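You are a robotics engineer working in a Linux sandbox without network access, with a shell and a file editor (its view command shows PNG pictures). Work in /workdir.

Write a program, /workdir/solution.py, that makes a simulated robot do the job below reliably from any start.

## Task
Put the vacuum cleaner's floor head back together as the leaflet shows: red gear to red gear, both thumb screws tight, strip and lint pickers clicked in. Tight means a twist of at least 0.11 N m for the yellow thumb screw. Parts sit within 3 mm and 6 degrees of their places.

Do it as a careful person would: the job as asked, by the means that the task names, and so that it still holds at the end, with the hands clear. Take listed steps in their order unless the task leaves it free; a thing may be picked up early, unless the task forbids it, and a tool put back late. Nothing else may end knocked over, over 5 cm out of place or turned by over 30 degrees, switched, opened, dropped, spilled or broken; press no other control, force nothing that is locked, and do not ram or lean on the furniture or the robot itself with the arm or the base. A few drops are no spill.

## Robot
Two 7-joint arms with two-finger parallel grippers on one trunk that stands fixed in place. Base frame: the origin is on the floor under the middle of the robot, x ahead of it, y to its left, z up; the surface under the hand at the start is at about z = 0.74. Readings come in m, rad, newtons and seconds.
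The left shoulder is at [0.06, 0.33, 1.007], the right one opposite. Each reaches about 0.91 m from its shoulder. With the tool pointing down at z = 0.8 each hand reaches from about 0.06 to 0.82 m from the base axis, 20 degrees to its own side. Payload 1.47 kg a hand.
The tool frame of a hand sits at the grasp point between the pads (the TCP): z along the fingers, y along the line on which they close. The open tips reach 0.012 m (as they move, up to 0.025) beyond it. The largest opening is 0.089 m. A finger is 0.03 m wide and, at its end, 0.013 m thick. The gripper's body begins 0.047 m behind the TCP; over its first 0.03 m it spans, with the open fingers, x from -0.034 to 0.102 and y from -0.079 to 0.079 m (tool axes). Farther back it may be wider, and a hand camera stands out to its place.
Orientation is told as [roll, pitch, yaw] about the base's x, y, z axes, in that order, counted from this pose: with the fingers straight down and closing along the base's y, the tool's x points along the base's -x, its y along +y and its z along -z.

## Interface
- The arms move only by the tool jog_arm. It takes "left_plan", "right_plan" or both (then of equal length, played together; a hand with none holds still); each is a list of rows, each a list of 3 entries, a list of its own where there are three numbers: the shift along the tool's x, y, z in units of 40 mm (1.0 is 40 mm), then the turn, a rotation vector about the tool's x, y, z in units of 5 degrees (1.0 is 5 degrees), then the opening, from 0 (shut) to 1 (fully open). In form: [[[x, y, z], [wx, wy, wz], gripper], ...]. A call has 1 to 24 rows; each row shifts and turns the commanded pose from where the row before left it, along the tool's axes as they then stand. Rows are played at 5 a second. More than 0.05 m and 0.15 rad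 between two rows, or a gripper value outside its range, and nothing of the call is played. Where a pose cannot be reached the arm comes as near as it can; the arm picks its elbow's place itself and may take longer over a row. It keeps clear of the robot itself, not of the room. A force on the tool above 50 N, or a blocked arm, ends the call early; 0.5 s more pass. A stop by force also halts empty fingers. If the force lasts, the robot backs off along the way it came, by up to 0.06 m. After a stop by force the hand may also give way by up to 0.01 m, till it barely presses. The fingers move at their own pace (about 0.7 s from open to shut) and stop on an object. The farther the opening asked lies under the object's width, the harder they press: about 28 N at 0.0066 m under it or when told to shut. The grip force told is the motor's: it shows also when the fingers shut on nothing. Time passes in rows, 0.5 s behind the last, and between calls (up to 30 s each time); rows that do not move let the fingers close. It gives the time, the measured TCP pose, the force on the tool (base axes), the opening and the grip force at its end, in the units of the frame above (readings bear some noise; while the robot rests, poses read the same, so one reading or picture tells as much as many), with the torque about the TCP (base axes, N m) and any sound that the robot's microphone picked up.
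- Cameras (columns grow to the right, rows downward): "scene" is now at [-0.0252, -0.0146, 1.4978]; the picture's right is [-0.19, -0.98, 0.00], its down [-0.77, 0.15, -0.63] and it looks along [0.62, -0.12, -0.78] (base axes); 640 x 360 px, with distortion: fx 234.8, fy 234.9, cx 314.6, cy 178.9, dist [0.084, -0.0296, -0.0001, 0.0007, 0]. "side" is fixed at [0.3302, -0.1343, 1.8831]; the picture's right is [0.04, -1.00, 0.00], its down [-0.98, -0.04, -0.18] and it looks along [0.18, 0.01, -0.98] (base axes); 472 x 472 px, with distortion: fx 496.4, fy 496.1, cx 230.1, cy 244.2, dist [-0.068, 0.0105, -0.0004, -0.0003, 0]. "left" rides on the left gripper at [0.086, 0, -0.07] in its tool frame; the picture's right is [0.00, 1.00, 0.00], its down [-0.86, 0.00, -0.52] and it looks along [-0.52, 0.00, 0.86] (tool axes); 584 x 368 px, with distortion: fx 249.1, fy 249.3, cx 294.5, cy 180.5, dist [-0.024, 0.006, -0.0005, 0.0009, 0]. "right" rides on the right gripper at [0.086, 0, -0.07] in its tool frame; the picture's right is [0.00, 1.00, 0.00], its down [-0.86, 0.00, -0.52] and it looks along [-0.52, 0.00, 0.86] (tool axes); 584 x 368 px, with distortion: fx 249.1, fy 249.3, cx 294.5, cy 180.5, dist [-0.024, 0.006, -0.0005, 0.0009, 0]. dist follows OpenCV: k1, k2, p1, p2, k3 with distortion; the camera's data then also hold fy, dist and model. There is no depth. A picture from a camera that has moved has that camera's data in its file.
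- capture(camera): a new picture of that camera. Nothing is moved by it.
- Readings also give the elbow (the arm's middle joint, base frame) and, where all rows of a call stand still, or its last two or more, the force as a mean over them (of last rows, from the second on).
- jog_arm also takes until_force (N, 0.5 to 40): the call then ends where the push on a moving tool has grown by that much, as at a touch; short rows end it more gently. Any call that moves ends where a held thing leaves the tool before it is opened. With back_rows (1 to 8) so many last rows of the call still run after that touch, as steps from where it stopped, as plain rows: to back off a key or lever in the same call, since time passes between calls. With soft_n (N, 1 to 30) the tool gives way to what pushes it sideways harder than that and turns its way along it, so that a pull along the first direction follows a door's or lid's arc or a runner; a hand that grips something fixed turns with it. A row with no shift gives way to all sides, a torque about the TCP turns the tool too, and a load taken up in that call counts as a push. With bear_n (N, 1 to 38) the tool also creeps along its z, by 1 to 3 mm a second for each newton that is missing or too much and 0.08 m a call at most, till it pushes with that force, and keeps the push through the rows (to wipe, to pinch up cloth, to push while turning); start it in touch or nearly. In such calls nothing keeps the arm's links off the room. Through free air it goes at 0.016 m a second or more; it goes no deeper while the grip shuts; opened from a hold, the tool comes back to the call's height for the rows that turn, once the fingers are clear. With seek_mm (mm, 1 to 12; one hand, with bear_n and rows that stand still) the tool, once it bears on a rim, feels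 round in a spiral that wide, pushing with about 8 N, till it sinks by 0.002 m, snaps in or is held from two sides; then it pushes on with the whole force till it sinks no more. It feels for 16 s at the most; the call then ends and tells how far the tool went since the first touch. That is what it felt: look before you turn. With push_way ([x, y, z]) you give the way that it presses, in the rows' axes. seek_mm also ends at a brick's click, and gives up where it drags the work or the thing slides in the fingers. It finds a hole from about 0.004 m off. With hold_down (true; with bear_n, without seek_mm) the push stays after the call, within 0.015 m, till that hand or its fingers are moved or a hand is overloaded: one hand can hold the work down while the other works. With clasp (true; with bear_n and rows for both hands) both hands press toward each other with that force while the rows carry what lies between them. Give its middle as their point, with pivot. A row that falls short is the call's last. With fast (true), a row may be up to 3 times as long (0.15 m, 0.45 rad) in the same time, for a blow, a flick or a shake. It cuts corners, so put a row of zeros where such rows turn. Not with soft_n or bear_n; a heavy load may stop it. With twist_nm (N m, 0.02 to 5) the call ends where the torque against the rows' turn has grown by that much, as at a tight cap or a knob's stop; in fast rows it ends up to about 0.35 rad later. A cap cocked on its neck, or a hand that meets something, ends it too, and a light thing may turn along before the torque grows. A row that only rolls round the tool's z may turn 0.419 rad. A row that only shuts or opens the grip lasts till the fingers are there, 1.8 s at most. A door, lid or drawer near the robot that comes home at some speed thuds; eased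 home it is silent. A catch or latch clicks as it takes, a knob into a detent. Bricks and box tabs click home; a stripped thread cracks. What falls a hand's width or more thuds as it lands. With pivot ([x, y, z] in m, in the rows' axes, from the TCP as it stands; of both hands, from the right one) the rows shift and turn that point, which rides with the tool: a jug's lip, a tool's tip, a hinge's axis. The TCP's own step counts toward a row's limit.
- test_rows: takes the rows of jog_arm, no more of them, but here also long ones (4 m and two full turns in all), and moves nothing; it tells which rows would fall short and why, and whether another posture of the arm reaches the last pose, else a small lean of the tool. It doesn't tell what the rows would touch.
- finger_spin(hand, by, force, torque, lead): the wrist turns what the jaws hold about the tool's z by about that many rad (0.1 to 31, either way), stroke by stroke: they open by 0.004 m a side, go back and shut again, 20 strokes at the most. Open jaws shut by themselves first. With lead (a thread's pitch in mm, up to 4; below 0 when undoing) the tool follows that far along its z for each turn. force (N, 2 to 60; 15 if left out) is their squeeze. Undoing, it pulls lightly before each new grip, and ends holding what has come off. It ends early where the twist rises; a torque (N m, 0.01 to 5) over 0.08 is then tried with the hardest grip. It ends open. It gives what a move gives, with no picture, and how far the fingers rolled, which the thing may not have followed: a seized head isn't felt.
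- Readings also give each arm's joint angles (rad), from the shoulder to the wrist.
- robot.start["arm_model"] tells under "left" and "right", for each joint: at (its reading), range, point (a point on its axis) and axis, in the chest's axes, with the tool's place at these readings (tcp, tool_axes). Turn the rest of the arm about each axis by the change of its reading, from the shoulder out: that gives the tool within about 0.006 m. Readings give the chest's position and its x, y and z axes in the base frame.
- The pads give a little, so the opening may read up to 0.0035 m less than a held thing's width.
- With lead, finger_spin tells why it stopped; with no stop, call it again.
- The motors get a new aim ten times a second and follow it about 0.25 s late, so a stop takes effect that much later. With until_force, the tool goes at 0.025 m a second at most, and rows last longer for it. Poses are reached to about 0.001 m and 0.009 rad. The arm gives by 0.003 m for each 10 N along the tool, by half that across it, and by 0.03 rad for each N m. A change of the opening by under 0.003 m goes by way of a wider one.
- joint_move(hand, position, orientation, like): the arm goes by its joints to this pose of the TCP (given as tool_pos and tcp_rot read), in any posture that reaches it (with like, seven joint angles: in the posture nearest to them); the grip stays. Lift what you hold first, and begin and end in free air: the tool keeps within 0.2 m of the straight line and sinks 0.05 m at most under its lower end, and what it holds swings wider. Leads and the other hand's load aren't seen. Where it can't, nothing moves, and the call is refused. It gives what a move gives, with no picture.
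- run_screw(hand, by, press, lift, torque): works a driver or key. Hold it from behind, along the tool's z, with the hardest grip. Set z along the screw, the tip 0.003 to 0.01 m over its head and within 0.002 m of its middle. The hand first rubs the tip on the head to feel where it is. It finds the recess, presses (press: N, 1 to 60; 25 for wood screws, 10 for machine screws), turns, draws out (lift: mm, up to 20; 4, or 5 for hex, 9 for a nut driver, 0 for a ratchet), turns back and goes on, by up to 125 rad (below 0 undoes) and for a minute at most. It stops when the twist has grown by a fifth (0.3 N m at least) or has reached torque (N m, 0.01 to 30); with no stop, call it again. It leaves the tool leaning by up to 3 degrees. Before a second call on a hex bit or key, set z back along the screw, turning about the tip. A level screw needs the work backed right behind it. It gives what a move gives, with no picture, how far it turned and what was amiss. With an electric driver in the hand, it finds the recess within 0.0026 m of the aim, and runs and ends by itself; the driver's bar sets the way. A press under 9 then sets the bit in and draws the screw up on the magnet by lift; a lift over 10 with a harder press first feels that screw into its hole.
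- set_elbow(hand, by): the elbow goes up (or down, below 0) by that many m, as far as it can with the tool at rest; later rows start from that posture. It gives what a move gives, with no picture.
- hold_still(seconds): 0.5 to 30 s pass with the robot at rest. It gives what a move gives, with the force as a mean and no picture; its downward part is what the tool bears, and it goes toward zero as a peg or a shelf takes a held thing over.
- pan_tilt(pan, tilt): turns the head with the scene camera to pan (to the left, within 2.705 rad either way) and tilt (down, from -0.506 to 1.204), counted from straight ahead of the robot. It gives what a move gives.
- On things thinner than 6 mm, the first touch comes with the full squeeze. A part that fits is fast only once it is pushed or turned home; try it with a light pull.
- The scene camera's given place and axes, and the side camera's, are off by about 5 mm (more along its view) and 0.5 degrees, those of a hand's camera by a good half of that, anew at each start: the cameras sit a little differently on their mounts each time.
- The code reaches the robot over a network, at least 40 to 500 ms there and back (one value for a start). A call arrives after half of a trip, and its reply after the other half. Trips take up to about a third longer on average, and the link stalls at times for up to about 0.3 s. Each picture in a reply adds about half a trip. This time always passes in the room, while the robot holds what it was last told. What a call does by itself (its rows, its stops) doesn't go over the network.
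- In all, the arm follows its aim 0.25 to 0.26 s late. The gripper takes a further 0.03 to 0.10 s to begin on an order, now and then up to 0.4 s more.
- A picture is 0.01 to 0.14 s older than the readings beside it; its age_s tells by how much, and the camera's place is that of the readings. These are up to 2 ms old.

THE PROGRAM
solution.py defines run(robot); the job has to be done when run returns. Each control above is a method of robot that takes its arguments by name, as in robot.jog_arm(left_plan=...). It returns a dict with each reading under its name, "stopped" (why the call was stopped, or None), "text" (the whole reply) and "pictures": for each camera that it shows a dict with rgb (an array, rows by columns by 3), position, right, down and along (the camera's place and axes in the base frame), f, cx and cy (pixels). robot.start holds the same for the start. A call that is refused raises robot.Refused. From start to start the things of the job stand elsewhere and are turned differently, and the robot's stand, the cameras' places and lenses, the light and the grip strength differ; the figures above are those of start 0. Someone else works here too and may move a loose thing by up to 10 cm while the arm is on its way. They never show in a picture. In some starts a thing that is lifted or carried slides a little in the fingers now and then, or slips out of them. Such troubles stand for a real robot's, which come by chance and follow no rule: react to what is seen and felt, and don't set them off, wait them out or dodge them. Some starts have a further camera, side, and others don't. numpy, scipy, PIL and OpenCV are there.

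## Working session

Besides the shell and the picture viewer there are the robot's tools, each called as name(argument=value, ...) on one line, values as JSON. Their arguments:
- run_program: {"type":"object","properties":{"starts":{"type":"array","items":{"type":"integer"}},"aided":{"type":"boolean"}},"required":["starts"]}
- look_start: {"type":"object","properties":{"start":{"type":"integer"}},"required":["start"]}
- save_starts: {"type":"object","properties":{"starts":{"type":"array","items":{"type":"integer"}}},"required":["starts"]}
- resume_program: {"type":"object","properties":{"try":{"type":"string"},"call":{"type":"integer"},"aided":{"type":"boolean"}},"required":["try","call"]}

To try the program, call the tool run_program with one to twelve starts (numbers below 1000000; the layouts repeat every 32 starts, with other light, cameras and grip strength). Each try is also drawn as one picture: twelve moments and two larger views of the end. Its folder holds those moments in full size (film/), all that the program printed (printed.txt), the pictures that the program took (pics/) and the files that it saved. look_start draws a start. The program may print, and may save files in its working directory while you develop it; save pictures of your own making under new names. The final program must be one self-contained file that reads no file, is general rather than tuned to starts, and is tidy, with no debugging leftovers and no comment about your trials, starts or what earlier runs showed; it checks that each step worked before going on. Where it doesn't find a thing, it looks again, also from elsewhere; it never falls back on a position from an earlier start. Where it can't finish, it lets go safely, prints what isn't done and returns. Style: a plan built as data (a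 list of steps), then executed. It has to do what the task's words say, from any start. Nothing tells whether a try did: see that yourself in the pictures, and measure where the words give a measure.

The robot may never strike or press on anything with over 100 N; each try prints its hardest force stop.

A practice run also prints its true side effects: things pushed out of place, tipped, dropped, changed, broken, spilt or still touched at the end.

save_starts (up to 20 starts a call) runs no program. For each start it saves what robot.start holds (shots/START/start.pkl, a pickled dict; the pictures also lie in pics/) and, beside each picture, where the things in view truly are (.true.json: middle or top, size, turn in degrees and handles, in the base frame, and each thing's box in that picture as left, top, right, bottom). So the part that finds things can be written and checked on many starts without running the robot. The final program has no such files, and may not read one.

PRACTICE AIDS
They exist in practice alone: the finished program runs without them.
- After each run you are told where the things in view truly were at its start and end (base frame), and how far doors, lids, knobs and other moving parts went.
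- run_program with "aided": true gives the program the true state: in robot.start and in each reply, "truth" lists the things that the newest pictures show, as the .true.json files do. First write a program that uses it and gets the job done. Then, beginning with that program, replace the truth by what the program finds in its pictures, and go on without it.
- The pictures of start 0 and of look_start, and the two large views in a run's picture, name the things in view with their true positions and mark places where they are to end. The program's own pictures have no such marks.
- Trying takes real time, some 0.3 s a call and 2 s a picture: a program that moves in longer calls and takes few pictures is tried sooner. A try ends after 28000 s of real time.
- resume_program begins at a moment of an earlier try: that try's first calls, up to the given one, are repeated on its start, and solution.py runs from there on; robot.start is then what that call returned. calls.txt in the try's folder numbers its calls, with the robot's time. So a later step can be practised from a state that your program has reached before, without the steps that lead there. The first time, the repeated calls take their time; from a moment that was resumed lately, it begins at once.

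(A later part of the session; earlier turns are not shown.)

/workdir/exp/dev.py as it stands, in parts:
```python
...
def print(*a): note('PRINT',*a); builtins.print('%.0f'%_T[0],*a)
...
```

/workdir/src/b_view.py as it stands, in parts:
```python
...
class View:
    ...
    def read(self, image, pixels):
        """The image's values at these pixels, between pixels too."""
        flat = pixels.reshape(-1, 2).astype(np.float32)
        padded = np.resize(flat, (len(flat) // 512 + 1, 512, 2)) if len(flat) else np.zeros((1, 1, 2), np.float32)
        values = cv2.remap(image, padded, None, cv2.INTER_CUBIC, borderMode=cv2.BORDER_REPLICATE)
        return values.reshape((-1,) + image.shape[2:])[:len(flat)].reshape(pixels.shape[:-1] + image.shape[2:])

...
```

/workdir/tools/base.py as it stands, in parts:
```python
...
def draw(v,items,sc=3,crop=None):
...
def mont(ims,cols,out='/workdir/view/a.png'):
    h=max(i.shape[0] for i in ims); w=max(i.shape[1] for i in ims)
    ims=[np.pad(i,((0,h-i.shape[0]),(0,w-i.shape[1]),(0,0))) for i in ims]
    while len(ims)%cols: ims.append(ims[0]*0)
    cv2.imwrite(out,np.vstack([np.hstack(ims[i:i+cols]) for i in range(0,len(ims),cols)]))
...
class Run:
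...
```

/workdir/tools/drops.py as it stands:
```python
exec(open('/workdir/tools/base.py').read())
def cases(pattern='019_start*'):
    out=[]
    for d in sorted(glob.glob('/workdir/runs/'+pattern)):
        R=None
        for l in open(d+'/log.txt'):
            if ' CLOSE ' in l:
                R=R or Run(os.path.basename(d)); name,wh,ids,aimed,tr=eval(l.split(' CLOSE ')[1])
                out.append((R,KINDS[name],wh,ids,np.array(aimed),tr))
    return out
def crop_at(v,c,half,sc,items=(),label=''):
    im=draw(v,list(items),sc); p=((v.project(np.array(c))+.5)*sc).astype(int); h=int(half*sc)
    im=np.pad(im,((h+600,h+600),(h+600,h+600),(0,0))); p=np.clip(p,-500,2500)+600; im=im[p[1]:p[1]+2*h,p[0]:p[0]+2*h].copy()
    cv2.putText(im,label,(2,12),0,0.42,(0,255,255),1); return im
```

View /workdir/view/a.png

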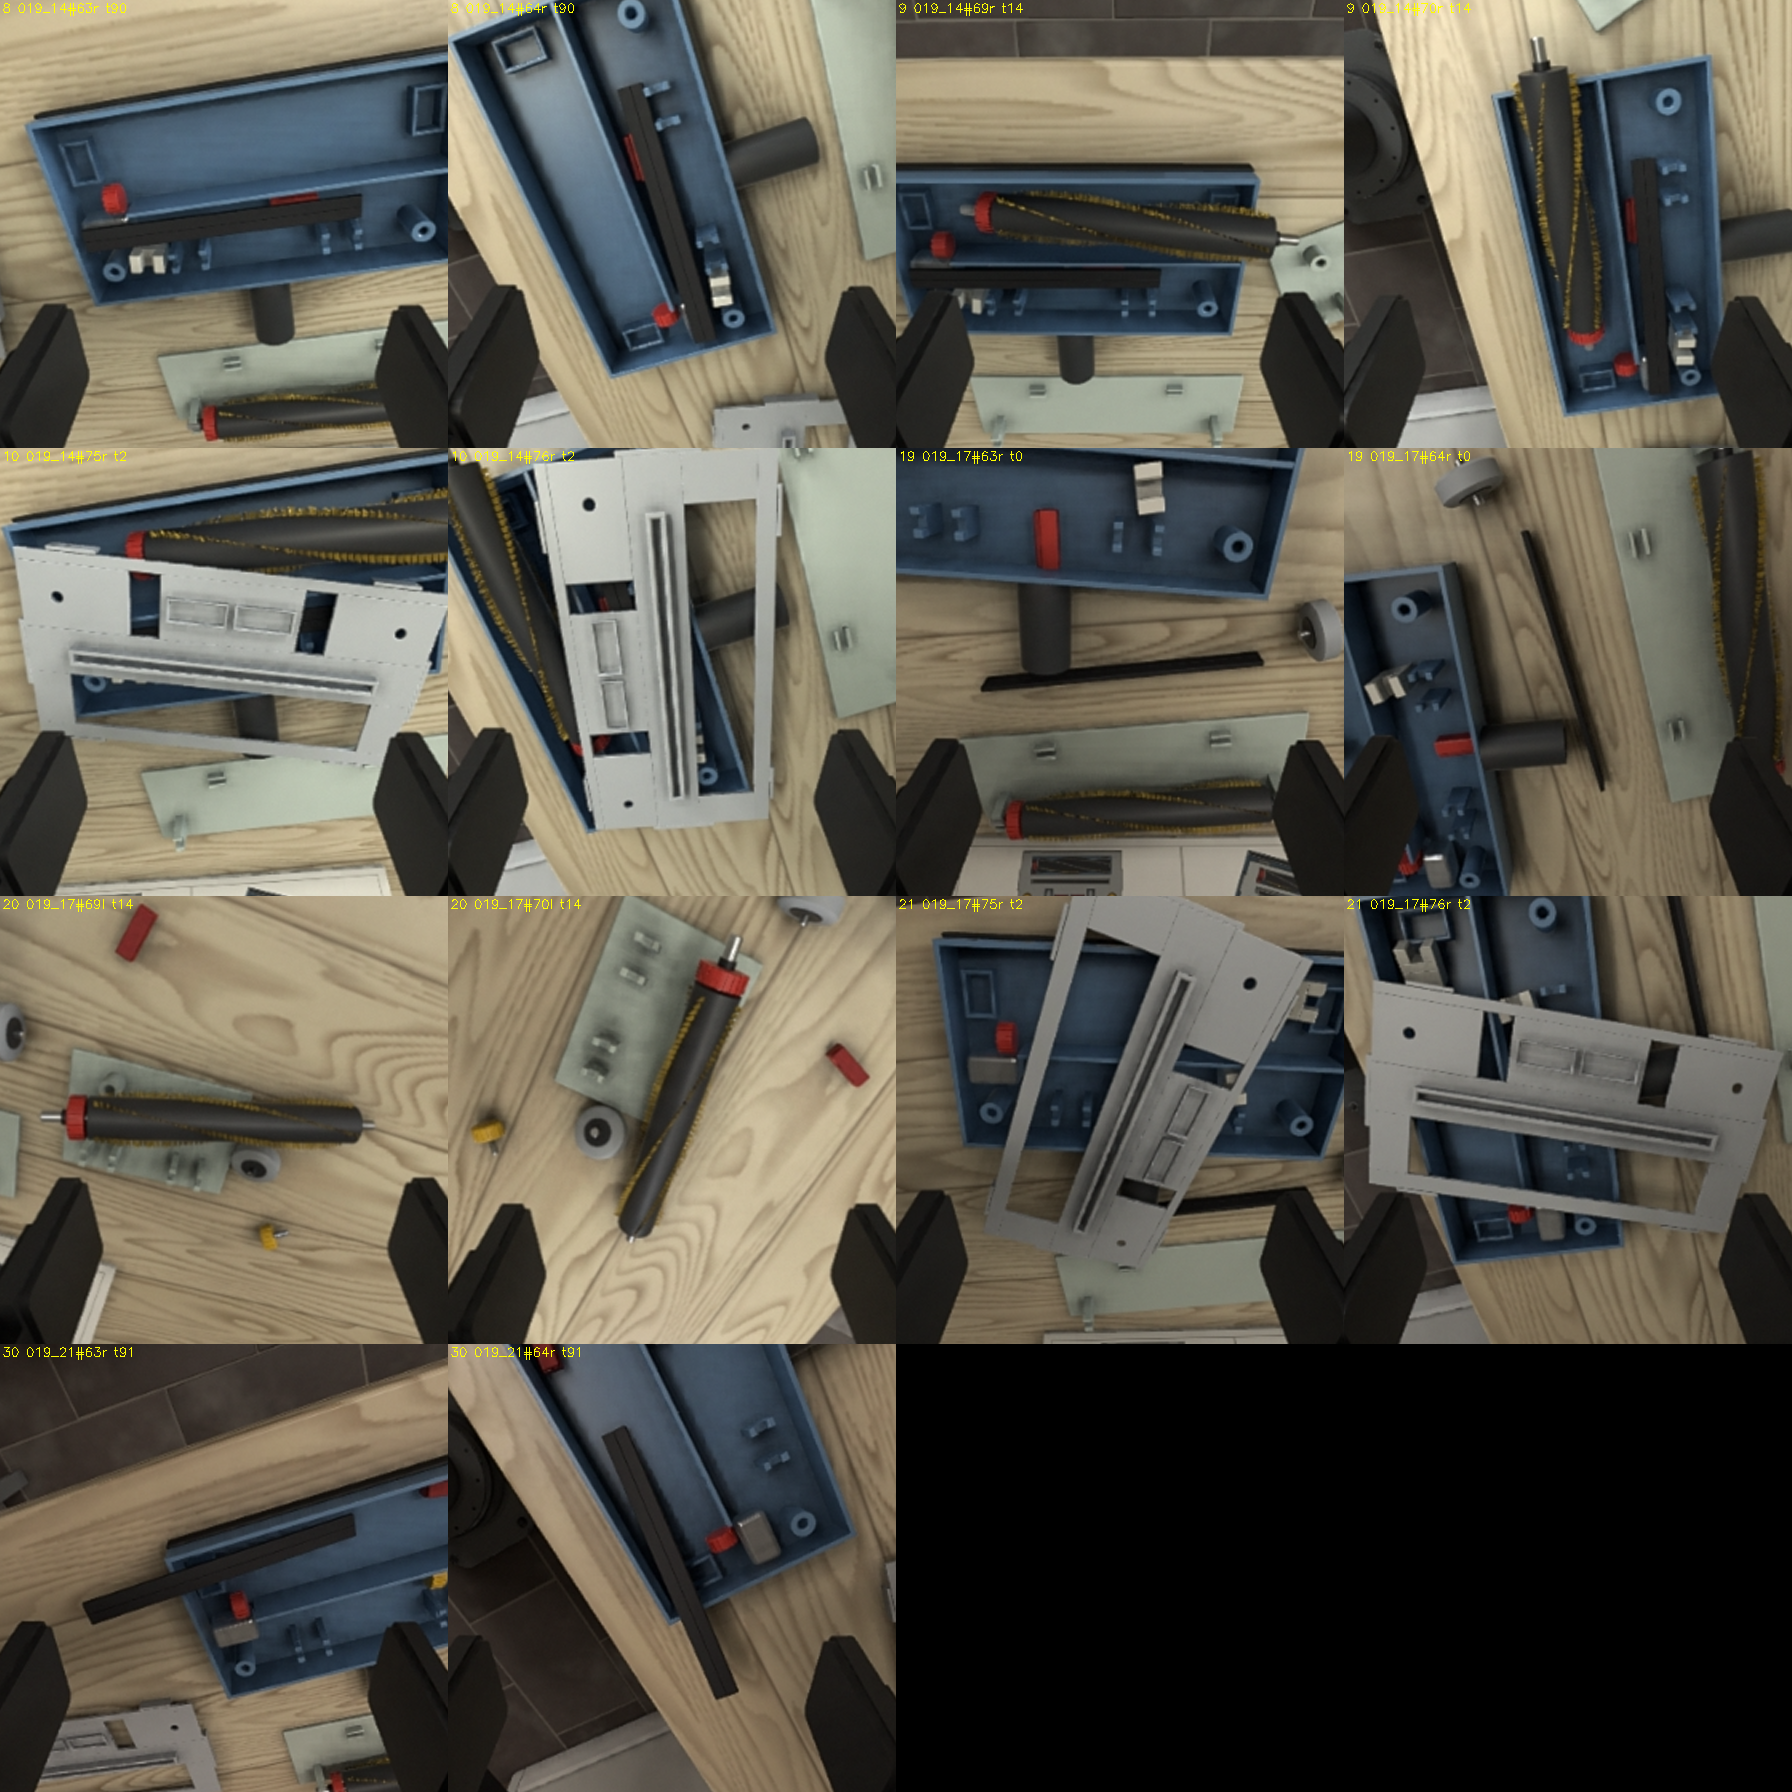

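```bash
cd /workdir; export OMP_NUM_THREADS=1 OPENBLAS_NUM_THREADS=1; cat > /tmp/a.py <<'EOF'
exec(open('/workdir/tools/drops.py').read())
ims=[]; C=cases()
for n in (8,30):
    R,k,wh,ids,aimed,tr=C[n]
    for i in ids:
        v=R[i]; v.rgb=np.clip((v.rgb/255.)**0.7*255*2.2,0,255).astype(np.uint8)
        c=np.array(tr['centre'])+np.array([0,1,0])*(0.085 if n==8 else -0.08)
        ims.append(crop_at(v,c,40,6,label=f"{n} {R[i].name} t{tr['tilt']}"))
R=Run('018_start0')
for i in (65,68):
    v=R[i]; v.rgb=np.clip((v.rgb/255.)**0.7*255*2.2,0,255).astype(np.uint8); ims.append(draw(v,[],2,(175,0,415,240)))
R=Run('019_start14'); v=R[63]; 
mont(ims,4)
print(C[8][5],C[30][5])
EOF
python3 /tmp/a.py
```

```text
{'name': 'rubber strip', 'centre': [0.562, -0.141, 0.763], 'size': [0.2, 0.004, 0.018], 'yaw': -93.0, 'tilt': 90, 'foot_top_z': [0.754, 0.773]} {'name': 'rubber strip', 'centre': [0.478, -0.249, 0.769], 'size': [0.2, 0.004, 0.018], 'yaw': -94.0, 'tilt': 91, 'foot_top_z': [0.744, 0.793]}
```

View /workdir/view/a.png

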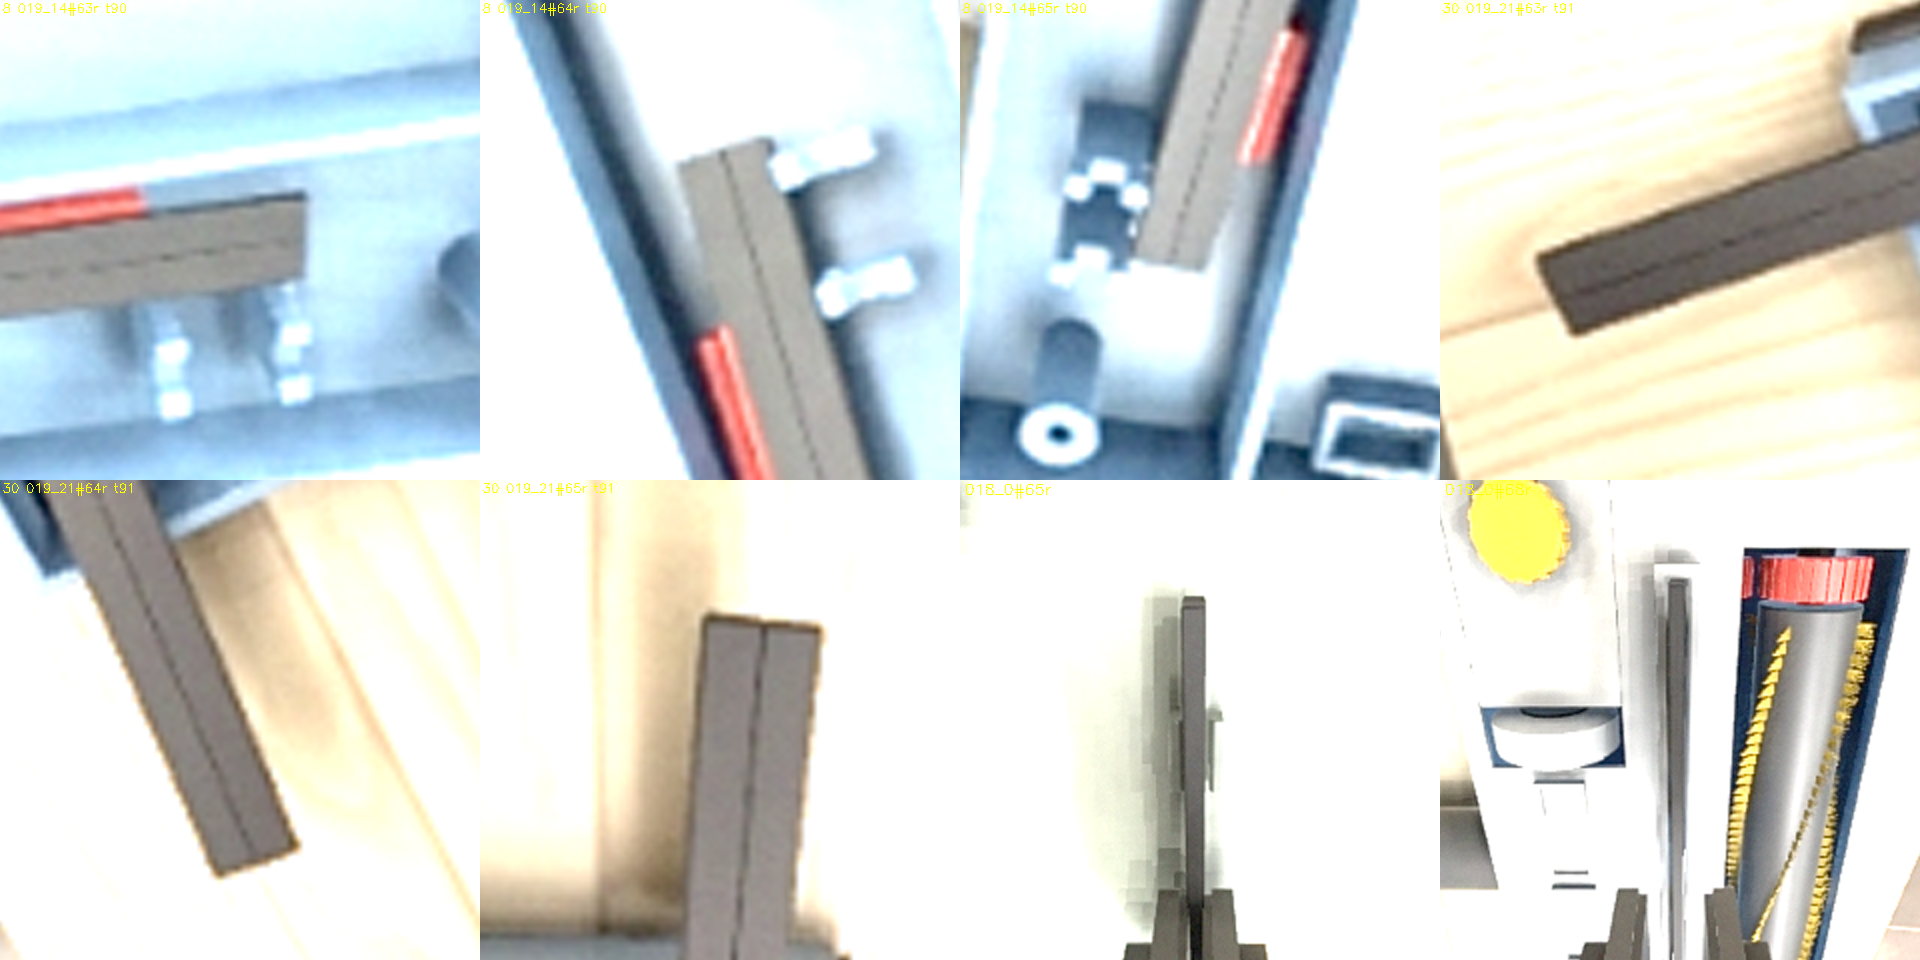

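```bash
cd /workdir && ls && wc src/*.py
```

```text
exp
mk.sh
pics
runs
shots
solution.py
src
start0
tools
view
  210  1062  8757 src/a_geom.py
  171  1039  8659 src/b_view.py
  117   905  6548 src/c_parts.py
  227  1090  9578 src/d_arm.py
  114   665  5481 src/e_fit.py
  165  1074  8540 src/f_find.py
   75   500  4256 src/f_finf.py
  110   795  5783 src/g_plan.py
  285  1753 14874 src/h_bench.py
  302  1604 13483 src/i_work.py
   56   252  2179 src/z_run.py
 1832 10739 88138 total
```

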